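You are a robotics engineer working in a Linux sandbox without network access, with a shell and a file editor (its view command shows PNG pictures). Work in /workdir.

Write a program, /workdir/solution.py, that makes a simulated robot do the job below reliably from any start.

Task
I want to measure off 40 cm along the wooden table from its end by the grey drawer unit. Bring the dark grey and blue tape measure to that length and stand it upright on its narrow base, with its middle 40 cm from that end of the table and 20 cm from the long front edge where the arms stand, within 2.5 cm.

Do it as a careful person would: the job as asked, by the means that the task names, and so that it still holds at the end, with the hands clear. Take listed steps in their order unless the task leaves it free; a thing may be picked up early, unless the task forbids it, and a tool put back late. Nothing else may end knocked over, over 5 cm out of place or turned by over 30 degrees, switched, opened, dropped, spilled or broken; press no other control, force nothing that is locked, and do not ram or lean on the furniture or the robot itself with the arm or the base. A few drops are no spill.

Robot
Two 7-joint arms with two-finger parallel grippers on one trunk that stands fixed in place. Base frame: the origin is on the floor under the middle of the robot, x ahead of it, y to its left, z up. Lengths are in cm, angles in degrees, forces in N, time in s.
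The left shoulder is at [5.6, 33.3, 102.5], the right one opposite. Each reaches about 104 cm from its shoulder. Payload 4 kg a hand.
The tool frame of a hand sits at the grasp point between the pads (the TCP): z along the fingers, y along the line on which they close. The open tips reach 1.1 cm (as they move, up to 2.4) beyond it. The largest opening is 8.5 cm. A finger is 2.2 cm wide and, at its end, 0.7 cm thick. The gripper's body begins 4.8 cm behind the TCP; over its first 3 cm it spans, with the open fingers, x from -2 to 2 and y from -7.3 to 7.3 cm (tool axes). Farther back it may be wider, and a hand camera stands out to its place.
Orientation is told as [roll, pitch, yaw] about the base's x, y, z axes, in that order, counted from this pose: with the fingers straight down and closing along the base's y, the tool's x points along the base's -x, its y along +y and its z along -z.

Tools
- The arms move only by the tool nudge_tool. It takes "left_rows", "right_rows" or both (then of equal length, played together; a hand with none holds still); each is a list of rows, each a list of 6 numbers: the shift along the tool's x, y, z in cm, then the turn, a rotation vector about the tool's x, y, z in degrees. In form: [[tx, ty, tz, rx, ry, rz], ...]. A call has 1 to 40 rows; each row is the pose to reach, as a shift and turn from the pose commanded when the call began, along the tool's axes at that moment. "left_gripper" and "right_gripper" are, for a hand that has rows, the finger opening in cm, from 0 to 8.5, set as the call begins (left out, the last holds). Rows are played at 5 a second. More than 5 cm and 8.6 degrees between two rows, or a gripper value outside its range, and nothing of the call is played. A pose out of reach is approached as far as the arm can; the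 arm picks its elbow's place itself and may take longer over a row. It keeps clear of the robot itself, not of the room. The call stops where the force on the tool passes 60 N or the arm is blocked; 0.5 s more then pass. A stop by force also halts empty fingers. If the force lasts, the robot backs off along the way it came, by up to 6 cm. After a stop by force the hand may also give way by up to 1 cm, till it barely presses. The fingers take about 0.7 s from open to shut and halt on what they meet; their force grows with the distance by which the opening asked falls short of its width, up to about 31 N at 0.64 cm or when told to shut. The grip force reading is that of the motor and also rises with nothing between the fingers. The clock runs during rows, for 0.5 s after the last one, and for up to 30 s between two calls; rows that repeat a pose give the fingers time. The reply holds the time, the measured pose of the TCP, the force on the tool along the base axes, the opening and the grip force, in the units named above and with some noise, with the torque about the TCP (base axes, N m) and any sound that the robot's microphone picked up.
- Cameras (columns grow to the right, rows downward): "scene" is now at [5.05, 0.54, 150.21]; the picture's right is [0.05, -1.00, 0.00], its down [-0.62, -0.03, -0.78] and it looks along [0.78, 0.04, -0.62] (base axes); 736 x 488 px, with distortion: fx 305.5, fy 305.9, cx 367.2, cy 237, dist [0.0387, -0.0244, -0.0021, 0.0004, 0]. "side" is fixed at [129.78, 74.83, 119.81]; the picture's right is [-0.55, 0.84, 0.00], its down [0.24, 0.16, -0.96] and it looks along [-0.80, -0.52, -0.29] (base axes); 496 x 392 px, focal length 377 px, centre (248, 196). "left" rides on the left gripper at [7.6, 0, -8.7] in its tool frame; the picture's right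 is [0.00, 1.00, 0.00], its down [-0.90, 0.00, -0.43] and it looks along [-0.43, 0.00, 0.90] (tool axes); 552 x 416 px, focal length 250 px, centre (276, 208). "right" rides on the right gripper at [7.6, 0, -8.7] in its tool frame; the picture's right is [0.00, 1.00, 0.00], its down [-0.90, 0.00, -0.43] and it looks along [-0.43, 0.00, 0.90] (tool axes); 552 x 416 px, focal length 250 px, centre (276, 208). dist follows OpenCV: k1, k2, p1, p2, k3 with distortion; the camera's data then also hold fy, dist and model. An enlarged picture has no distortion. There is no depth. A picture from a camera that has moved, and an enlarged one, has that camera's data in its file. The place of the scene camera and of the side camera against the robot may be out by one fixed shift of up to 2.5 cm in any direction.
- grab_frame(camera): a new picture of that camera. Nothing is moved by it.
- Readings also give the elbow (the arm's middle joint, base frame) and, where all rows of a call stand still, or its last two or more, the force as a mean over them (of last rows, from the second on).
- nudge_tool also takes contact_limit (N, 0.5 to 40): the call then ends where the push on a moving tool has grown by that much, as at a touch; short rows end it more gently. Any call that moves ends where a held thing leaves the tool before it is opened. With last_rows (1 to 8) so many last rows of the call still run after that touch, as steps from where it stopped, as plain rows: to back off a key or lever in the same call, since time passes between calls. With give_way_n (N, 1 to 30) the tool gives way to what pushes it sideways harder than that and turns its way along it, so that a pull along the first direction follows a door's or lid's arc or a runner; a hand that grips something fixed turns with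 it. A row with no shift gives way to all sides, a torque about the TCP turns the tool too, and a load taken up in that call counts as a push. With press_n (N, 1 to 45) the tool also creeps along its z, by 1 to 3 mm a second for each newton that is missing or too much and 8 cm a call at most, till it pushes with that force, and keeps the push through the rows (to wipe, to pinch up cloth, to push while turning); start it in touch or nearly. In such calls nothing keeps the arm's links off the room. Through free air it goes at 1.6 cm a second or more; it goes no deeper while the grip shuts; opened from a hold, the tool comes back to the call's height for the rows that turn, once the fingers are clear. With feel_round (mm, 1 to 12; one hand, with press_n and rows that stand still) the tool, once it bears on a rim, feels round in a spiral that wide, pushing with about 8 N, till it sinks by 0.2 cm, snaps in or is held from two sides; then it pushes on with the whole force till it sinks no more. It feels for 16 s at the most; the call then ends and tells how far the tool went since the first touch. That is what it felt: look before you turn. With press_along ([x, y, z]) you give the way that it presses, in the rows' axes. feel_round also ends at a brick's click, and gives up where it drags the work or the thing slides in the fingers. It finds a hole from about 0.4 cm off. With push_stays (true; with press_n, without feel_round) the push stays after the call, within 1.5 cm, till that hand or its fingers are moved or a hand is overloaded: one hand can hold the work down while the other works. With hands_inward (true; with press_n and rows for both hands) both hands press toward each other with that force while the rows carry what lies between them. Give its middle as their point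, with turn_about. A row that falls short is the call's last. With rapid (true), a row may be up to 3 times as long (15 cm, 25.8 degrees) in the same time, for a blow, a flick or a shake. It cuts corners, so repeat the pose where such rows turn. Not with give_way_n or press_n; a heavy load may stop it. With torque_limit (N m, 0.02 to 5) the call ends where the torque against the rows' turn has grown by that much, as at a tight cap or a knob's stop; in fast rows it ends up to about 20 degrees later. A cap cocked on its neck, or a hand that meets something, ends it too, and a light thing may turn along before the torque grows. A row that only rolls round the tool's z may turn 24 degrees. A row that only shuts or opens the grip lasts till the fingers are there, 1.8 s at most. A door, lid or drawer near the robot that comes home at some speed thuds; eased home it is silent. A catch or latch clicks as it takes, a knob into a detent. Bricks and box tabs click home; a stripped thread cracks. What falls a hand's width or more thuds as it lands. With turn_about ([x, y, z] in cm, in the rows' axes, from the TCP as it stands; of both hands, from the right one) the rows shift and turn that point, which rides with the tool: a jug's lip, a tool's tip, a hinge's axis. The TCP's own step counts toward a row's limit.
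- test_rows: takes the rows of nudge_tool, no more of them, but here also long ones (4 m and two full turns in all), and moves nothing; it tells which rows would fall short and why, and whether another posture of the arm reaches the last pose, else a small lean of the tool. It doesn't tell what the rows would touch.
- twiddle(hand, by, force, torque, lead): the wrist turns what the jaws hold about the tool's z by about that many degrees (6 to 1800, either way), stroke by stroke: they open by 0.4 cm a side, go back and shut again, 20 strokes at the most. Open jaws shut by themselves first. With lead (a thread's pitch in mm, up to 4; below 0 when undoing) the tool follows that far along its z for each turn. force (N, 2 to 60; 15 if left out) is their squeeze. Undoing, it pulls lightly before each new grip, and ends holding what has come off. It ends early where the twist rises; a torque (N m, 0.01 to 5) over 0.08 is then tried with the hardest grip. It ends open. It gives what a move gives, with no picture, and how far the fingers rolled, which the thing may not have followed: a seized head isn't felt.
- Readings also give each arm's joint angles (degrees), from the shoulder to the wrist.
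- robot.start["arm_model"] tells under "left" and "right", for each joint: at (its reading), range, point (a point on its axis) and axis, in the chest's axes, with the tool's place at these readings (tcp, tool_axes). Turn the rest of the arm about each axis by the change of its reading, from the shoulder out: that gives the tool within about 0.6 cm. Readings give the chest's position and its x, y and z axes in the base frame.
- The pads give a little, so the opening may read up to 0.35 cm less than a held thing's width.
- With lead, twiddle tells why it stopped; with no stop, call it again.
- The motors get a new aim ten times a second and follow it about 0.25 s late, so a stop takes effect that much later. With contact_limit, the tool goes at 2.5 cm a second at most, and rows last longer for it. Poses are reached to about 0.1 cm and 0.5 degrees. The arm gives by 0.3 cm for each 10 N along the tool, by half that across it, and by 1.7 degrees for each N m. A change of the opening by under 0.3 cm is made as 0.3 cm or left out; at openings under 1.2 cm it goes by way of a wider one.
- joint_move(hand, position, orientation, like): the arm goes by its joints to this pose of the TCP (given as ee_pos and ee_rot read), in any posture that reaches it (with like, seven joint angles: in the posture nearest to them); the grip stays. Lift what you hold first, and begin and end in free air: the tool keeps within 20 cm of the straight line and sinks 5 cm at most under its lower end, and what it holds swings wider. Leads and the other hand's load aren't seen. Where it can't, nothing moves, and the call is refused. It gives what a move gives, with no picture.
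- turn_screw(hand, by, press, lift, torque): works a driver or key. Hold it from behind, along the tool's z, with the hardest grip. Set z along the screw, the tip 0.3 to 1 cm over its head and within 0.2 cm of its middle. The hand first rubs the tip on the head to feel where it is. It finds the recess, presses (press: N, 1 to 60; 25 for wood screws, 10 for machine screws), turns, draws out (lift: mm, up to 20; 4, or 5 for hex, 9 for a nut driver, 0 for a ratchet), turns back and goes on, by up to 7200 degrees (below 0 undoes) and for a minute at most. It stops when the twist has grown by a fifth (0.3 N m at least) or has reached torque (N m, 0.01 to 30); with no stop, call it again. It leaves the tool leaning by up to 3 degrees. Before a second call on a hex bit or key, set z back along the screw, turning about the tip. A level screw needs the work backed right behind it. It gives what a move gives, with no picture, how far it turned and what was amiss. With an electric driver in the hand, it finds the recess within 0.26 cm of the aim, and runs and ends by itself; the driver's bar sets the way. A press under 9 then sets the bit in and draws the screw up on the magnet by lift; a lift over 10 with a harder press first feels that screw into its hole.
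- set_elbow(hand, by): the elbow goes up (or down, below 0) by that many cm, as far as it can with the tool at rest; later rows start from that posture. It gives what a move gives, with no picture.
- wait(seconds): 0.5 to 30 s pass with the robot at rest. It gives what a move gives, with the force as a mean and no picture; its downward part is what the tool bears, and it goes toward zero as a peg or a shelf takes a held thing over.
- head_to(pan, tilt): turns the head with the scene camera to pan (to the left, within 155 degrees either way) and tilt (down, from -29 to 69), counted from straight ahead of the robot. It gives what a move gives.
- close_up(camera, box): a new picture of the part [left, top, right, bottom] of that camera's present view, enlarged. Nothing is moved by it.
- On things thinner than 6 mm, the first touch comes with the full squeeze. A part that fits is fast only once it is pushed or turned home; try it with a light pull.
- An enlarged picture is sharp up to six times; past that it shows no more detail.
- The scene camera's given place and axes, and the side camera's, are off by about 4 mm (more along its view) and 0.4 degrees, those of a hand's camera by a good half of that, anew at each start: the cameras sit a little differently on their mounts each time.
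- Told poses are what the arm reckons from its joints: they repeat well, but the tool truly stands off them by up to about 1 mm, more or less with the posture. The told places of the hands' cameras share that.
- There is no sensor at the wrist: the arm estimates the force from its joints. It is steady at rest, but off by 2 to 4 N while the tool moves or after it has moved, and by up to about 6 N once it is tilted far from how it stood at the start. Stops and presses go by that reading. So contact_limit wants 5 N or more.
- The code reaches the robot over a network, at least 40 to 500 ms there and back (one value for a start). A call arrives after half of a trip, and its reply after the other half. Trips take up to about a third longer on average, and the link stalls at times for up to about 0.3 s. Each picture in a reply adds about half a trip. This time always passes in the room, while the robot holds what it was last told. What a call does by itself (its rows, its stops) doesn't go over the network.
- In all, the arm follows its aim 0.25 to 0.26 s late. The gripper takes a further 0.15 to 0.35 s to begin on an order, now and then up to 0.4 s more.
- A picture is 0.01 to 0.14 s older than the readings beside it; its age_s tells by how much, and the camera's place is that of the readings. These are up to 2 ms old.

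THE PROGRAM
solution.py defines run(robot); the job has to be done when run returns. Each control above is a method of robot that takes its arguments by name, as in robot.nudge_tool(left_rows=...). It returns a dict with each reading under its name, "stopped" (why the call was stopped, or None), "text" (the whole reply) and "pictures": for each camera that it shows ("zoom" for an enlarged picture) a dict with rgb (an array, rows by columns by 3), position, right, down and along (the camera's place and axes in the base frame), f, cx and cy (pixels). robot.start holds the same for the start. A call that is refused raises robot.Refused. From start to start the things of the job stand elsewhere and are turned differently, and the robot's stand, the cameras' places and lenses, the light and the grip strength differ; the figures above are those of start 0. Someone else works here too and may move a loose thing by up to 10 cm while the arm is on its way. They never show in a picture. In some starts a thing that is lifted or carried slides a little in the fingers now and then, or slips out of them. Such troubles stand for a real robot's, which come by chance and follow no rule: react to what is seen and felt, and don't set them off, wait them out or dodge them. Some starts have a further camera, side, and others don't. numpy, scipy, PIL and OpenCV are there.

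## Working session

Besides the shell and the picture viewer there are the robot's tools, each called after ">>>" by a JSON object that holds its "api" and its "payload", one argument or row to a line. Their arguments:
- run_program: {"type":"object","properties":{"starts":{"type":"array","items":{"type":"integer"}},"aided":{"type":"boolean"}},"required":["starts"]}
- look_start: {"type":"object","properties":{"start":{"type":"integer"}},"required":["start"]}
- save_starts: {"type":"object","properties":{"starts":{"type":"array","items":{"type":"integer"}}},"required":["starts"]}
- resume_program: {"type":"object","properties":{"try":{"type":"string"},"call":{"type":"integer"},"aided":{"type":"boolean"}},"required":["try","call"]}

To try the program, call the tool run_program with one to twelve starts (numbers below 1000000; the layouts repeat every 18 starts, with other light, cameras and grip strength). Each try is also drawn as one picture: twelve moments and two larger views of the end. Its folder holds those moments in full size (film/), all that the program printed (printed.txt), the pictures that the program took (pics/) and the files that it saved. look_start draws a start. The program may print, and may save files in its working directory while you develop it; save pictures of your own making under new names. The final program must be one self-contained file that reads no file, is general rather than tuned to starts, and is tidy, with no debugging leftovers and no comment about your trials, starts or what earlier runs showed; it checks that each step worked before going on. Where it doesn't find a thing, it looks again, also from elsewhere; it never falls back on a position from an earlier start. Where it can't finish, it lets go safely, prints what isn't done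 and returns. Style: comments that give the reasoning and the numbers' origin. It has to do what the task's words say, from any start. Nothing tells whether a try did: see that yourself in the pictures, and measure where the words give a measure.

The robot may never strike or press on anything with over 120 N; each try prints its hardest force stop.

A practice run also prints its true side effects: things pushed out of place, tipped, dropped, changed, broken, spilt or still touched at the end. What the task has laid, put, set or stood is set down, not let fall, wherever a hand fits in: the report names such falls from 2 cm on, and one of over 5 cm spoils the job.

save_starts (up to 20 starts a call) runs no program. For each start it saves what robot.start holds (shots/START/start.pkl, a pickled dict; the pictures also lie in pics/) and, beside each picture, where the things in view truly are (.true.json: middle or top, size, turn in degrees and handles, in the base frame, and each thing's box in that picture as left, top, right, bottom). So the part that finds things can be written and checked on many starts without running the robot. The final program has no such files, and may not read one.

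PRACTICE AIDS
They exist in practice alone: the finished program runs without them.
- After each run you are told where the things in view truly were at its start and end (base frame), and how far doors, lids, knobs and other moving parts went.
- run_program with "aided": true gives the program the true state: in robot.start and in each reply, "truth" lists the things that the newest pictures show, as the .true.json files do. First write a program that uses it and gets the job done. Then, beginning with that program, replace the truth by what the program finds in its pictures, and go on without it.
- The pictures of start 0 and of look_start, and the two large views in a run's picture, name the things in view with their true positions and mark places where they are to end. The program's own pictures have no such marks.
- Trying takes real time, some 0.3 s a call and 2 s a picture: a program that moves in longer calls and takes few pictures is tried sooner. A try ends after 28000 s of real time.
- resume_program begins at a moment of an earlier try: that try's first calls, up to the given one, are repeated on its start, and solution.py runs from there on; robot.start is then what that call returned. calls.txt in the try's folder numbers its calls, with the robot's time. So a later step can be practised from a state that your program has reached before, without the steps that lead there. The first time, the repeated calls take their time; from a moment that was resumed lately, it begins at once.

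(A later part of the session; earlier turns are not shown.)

View /tmp/ends.png

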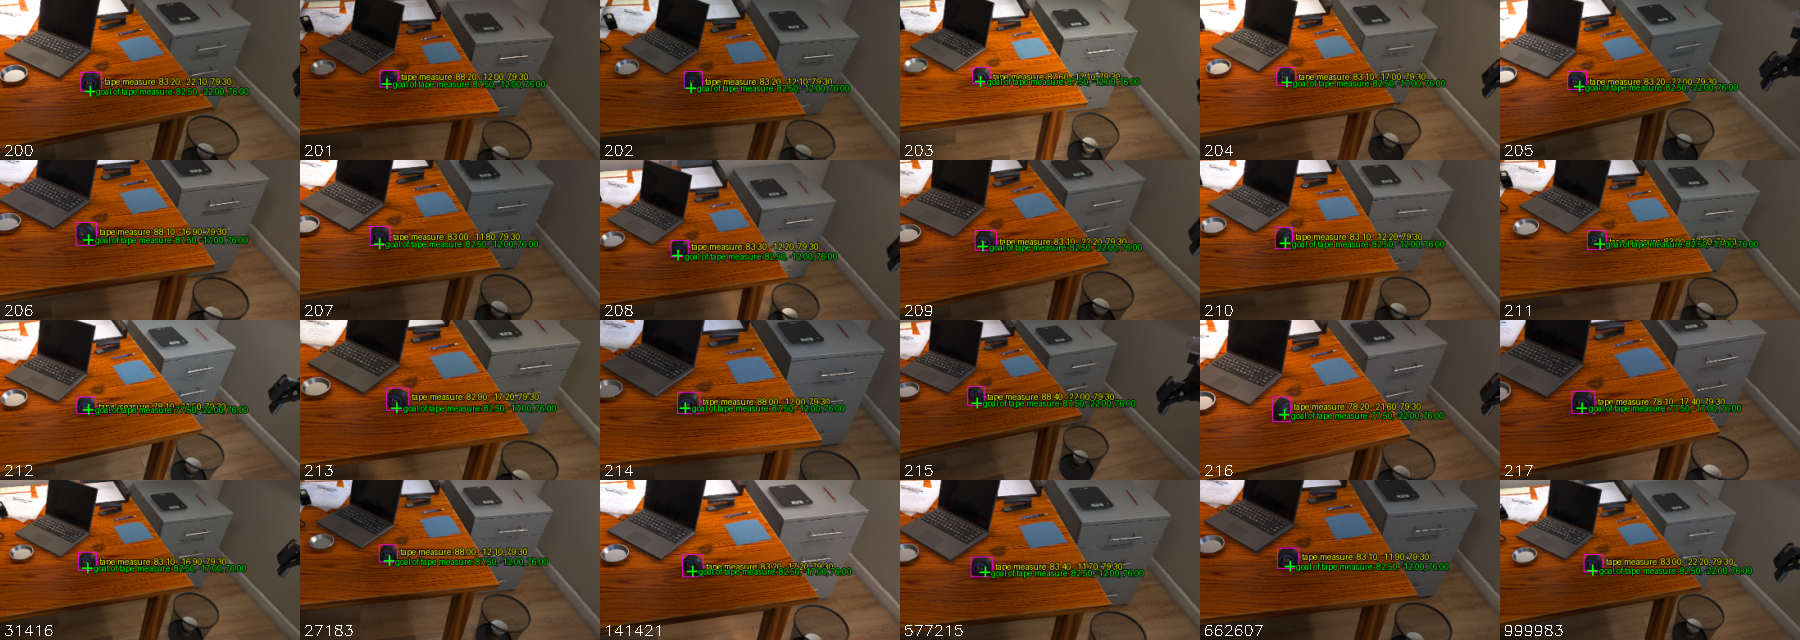

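View /workdir/runs/015_start215/film.png

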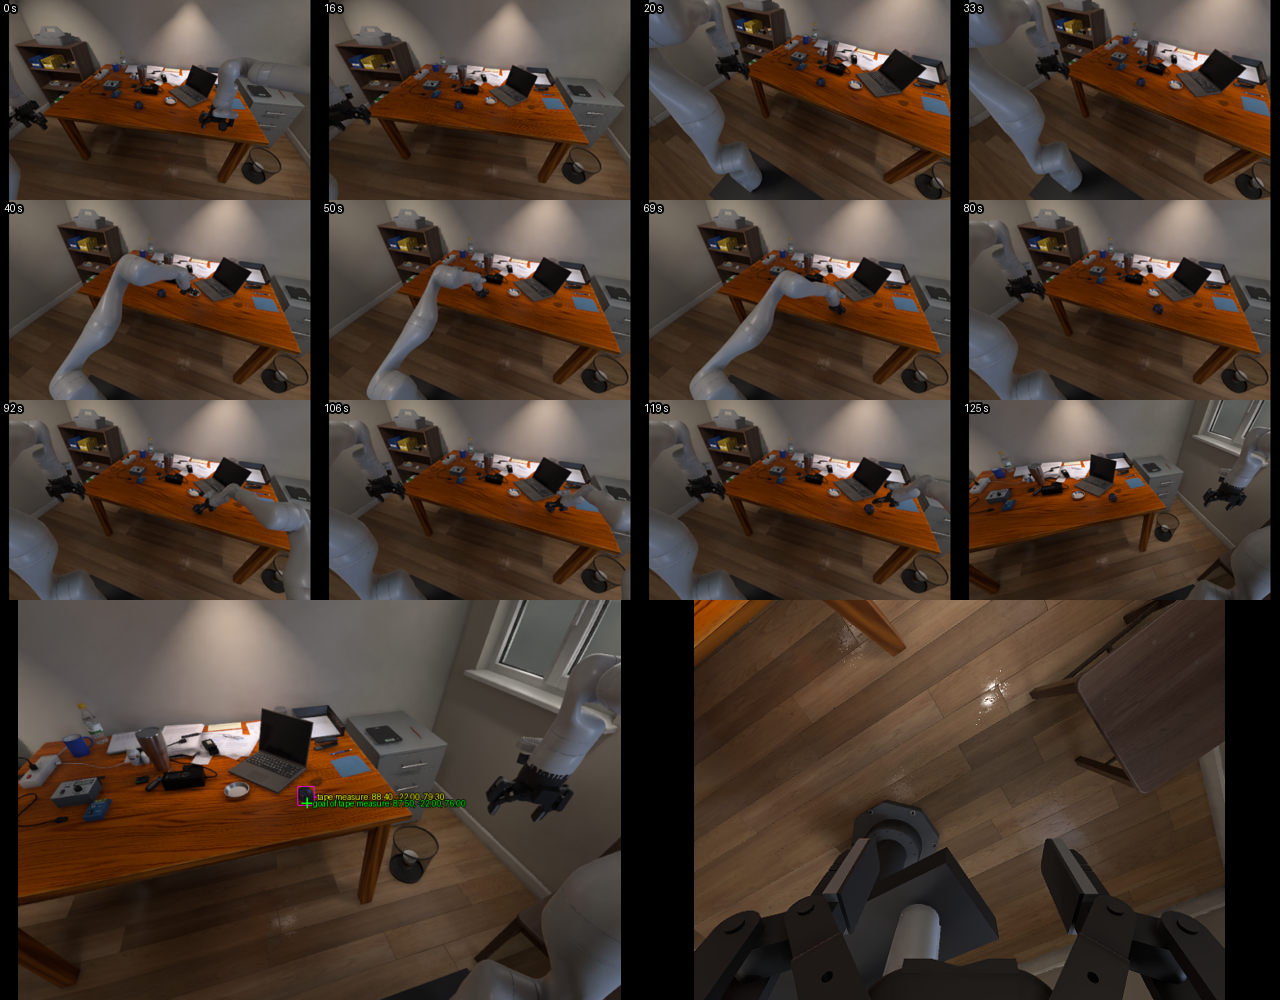

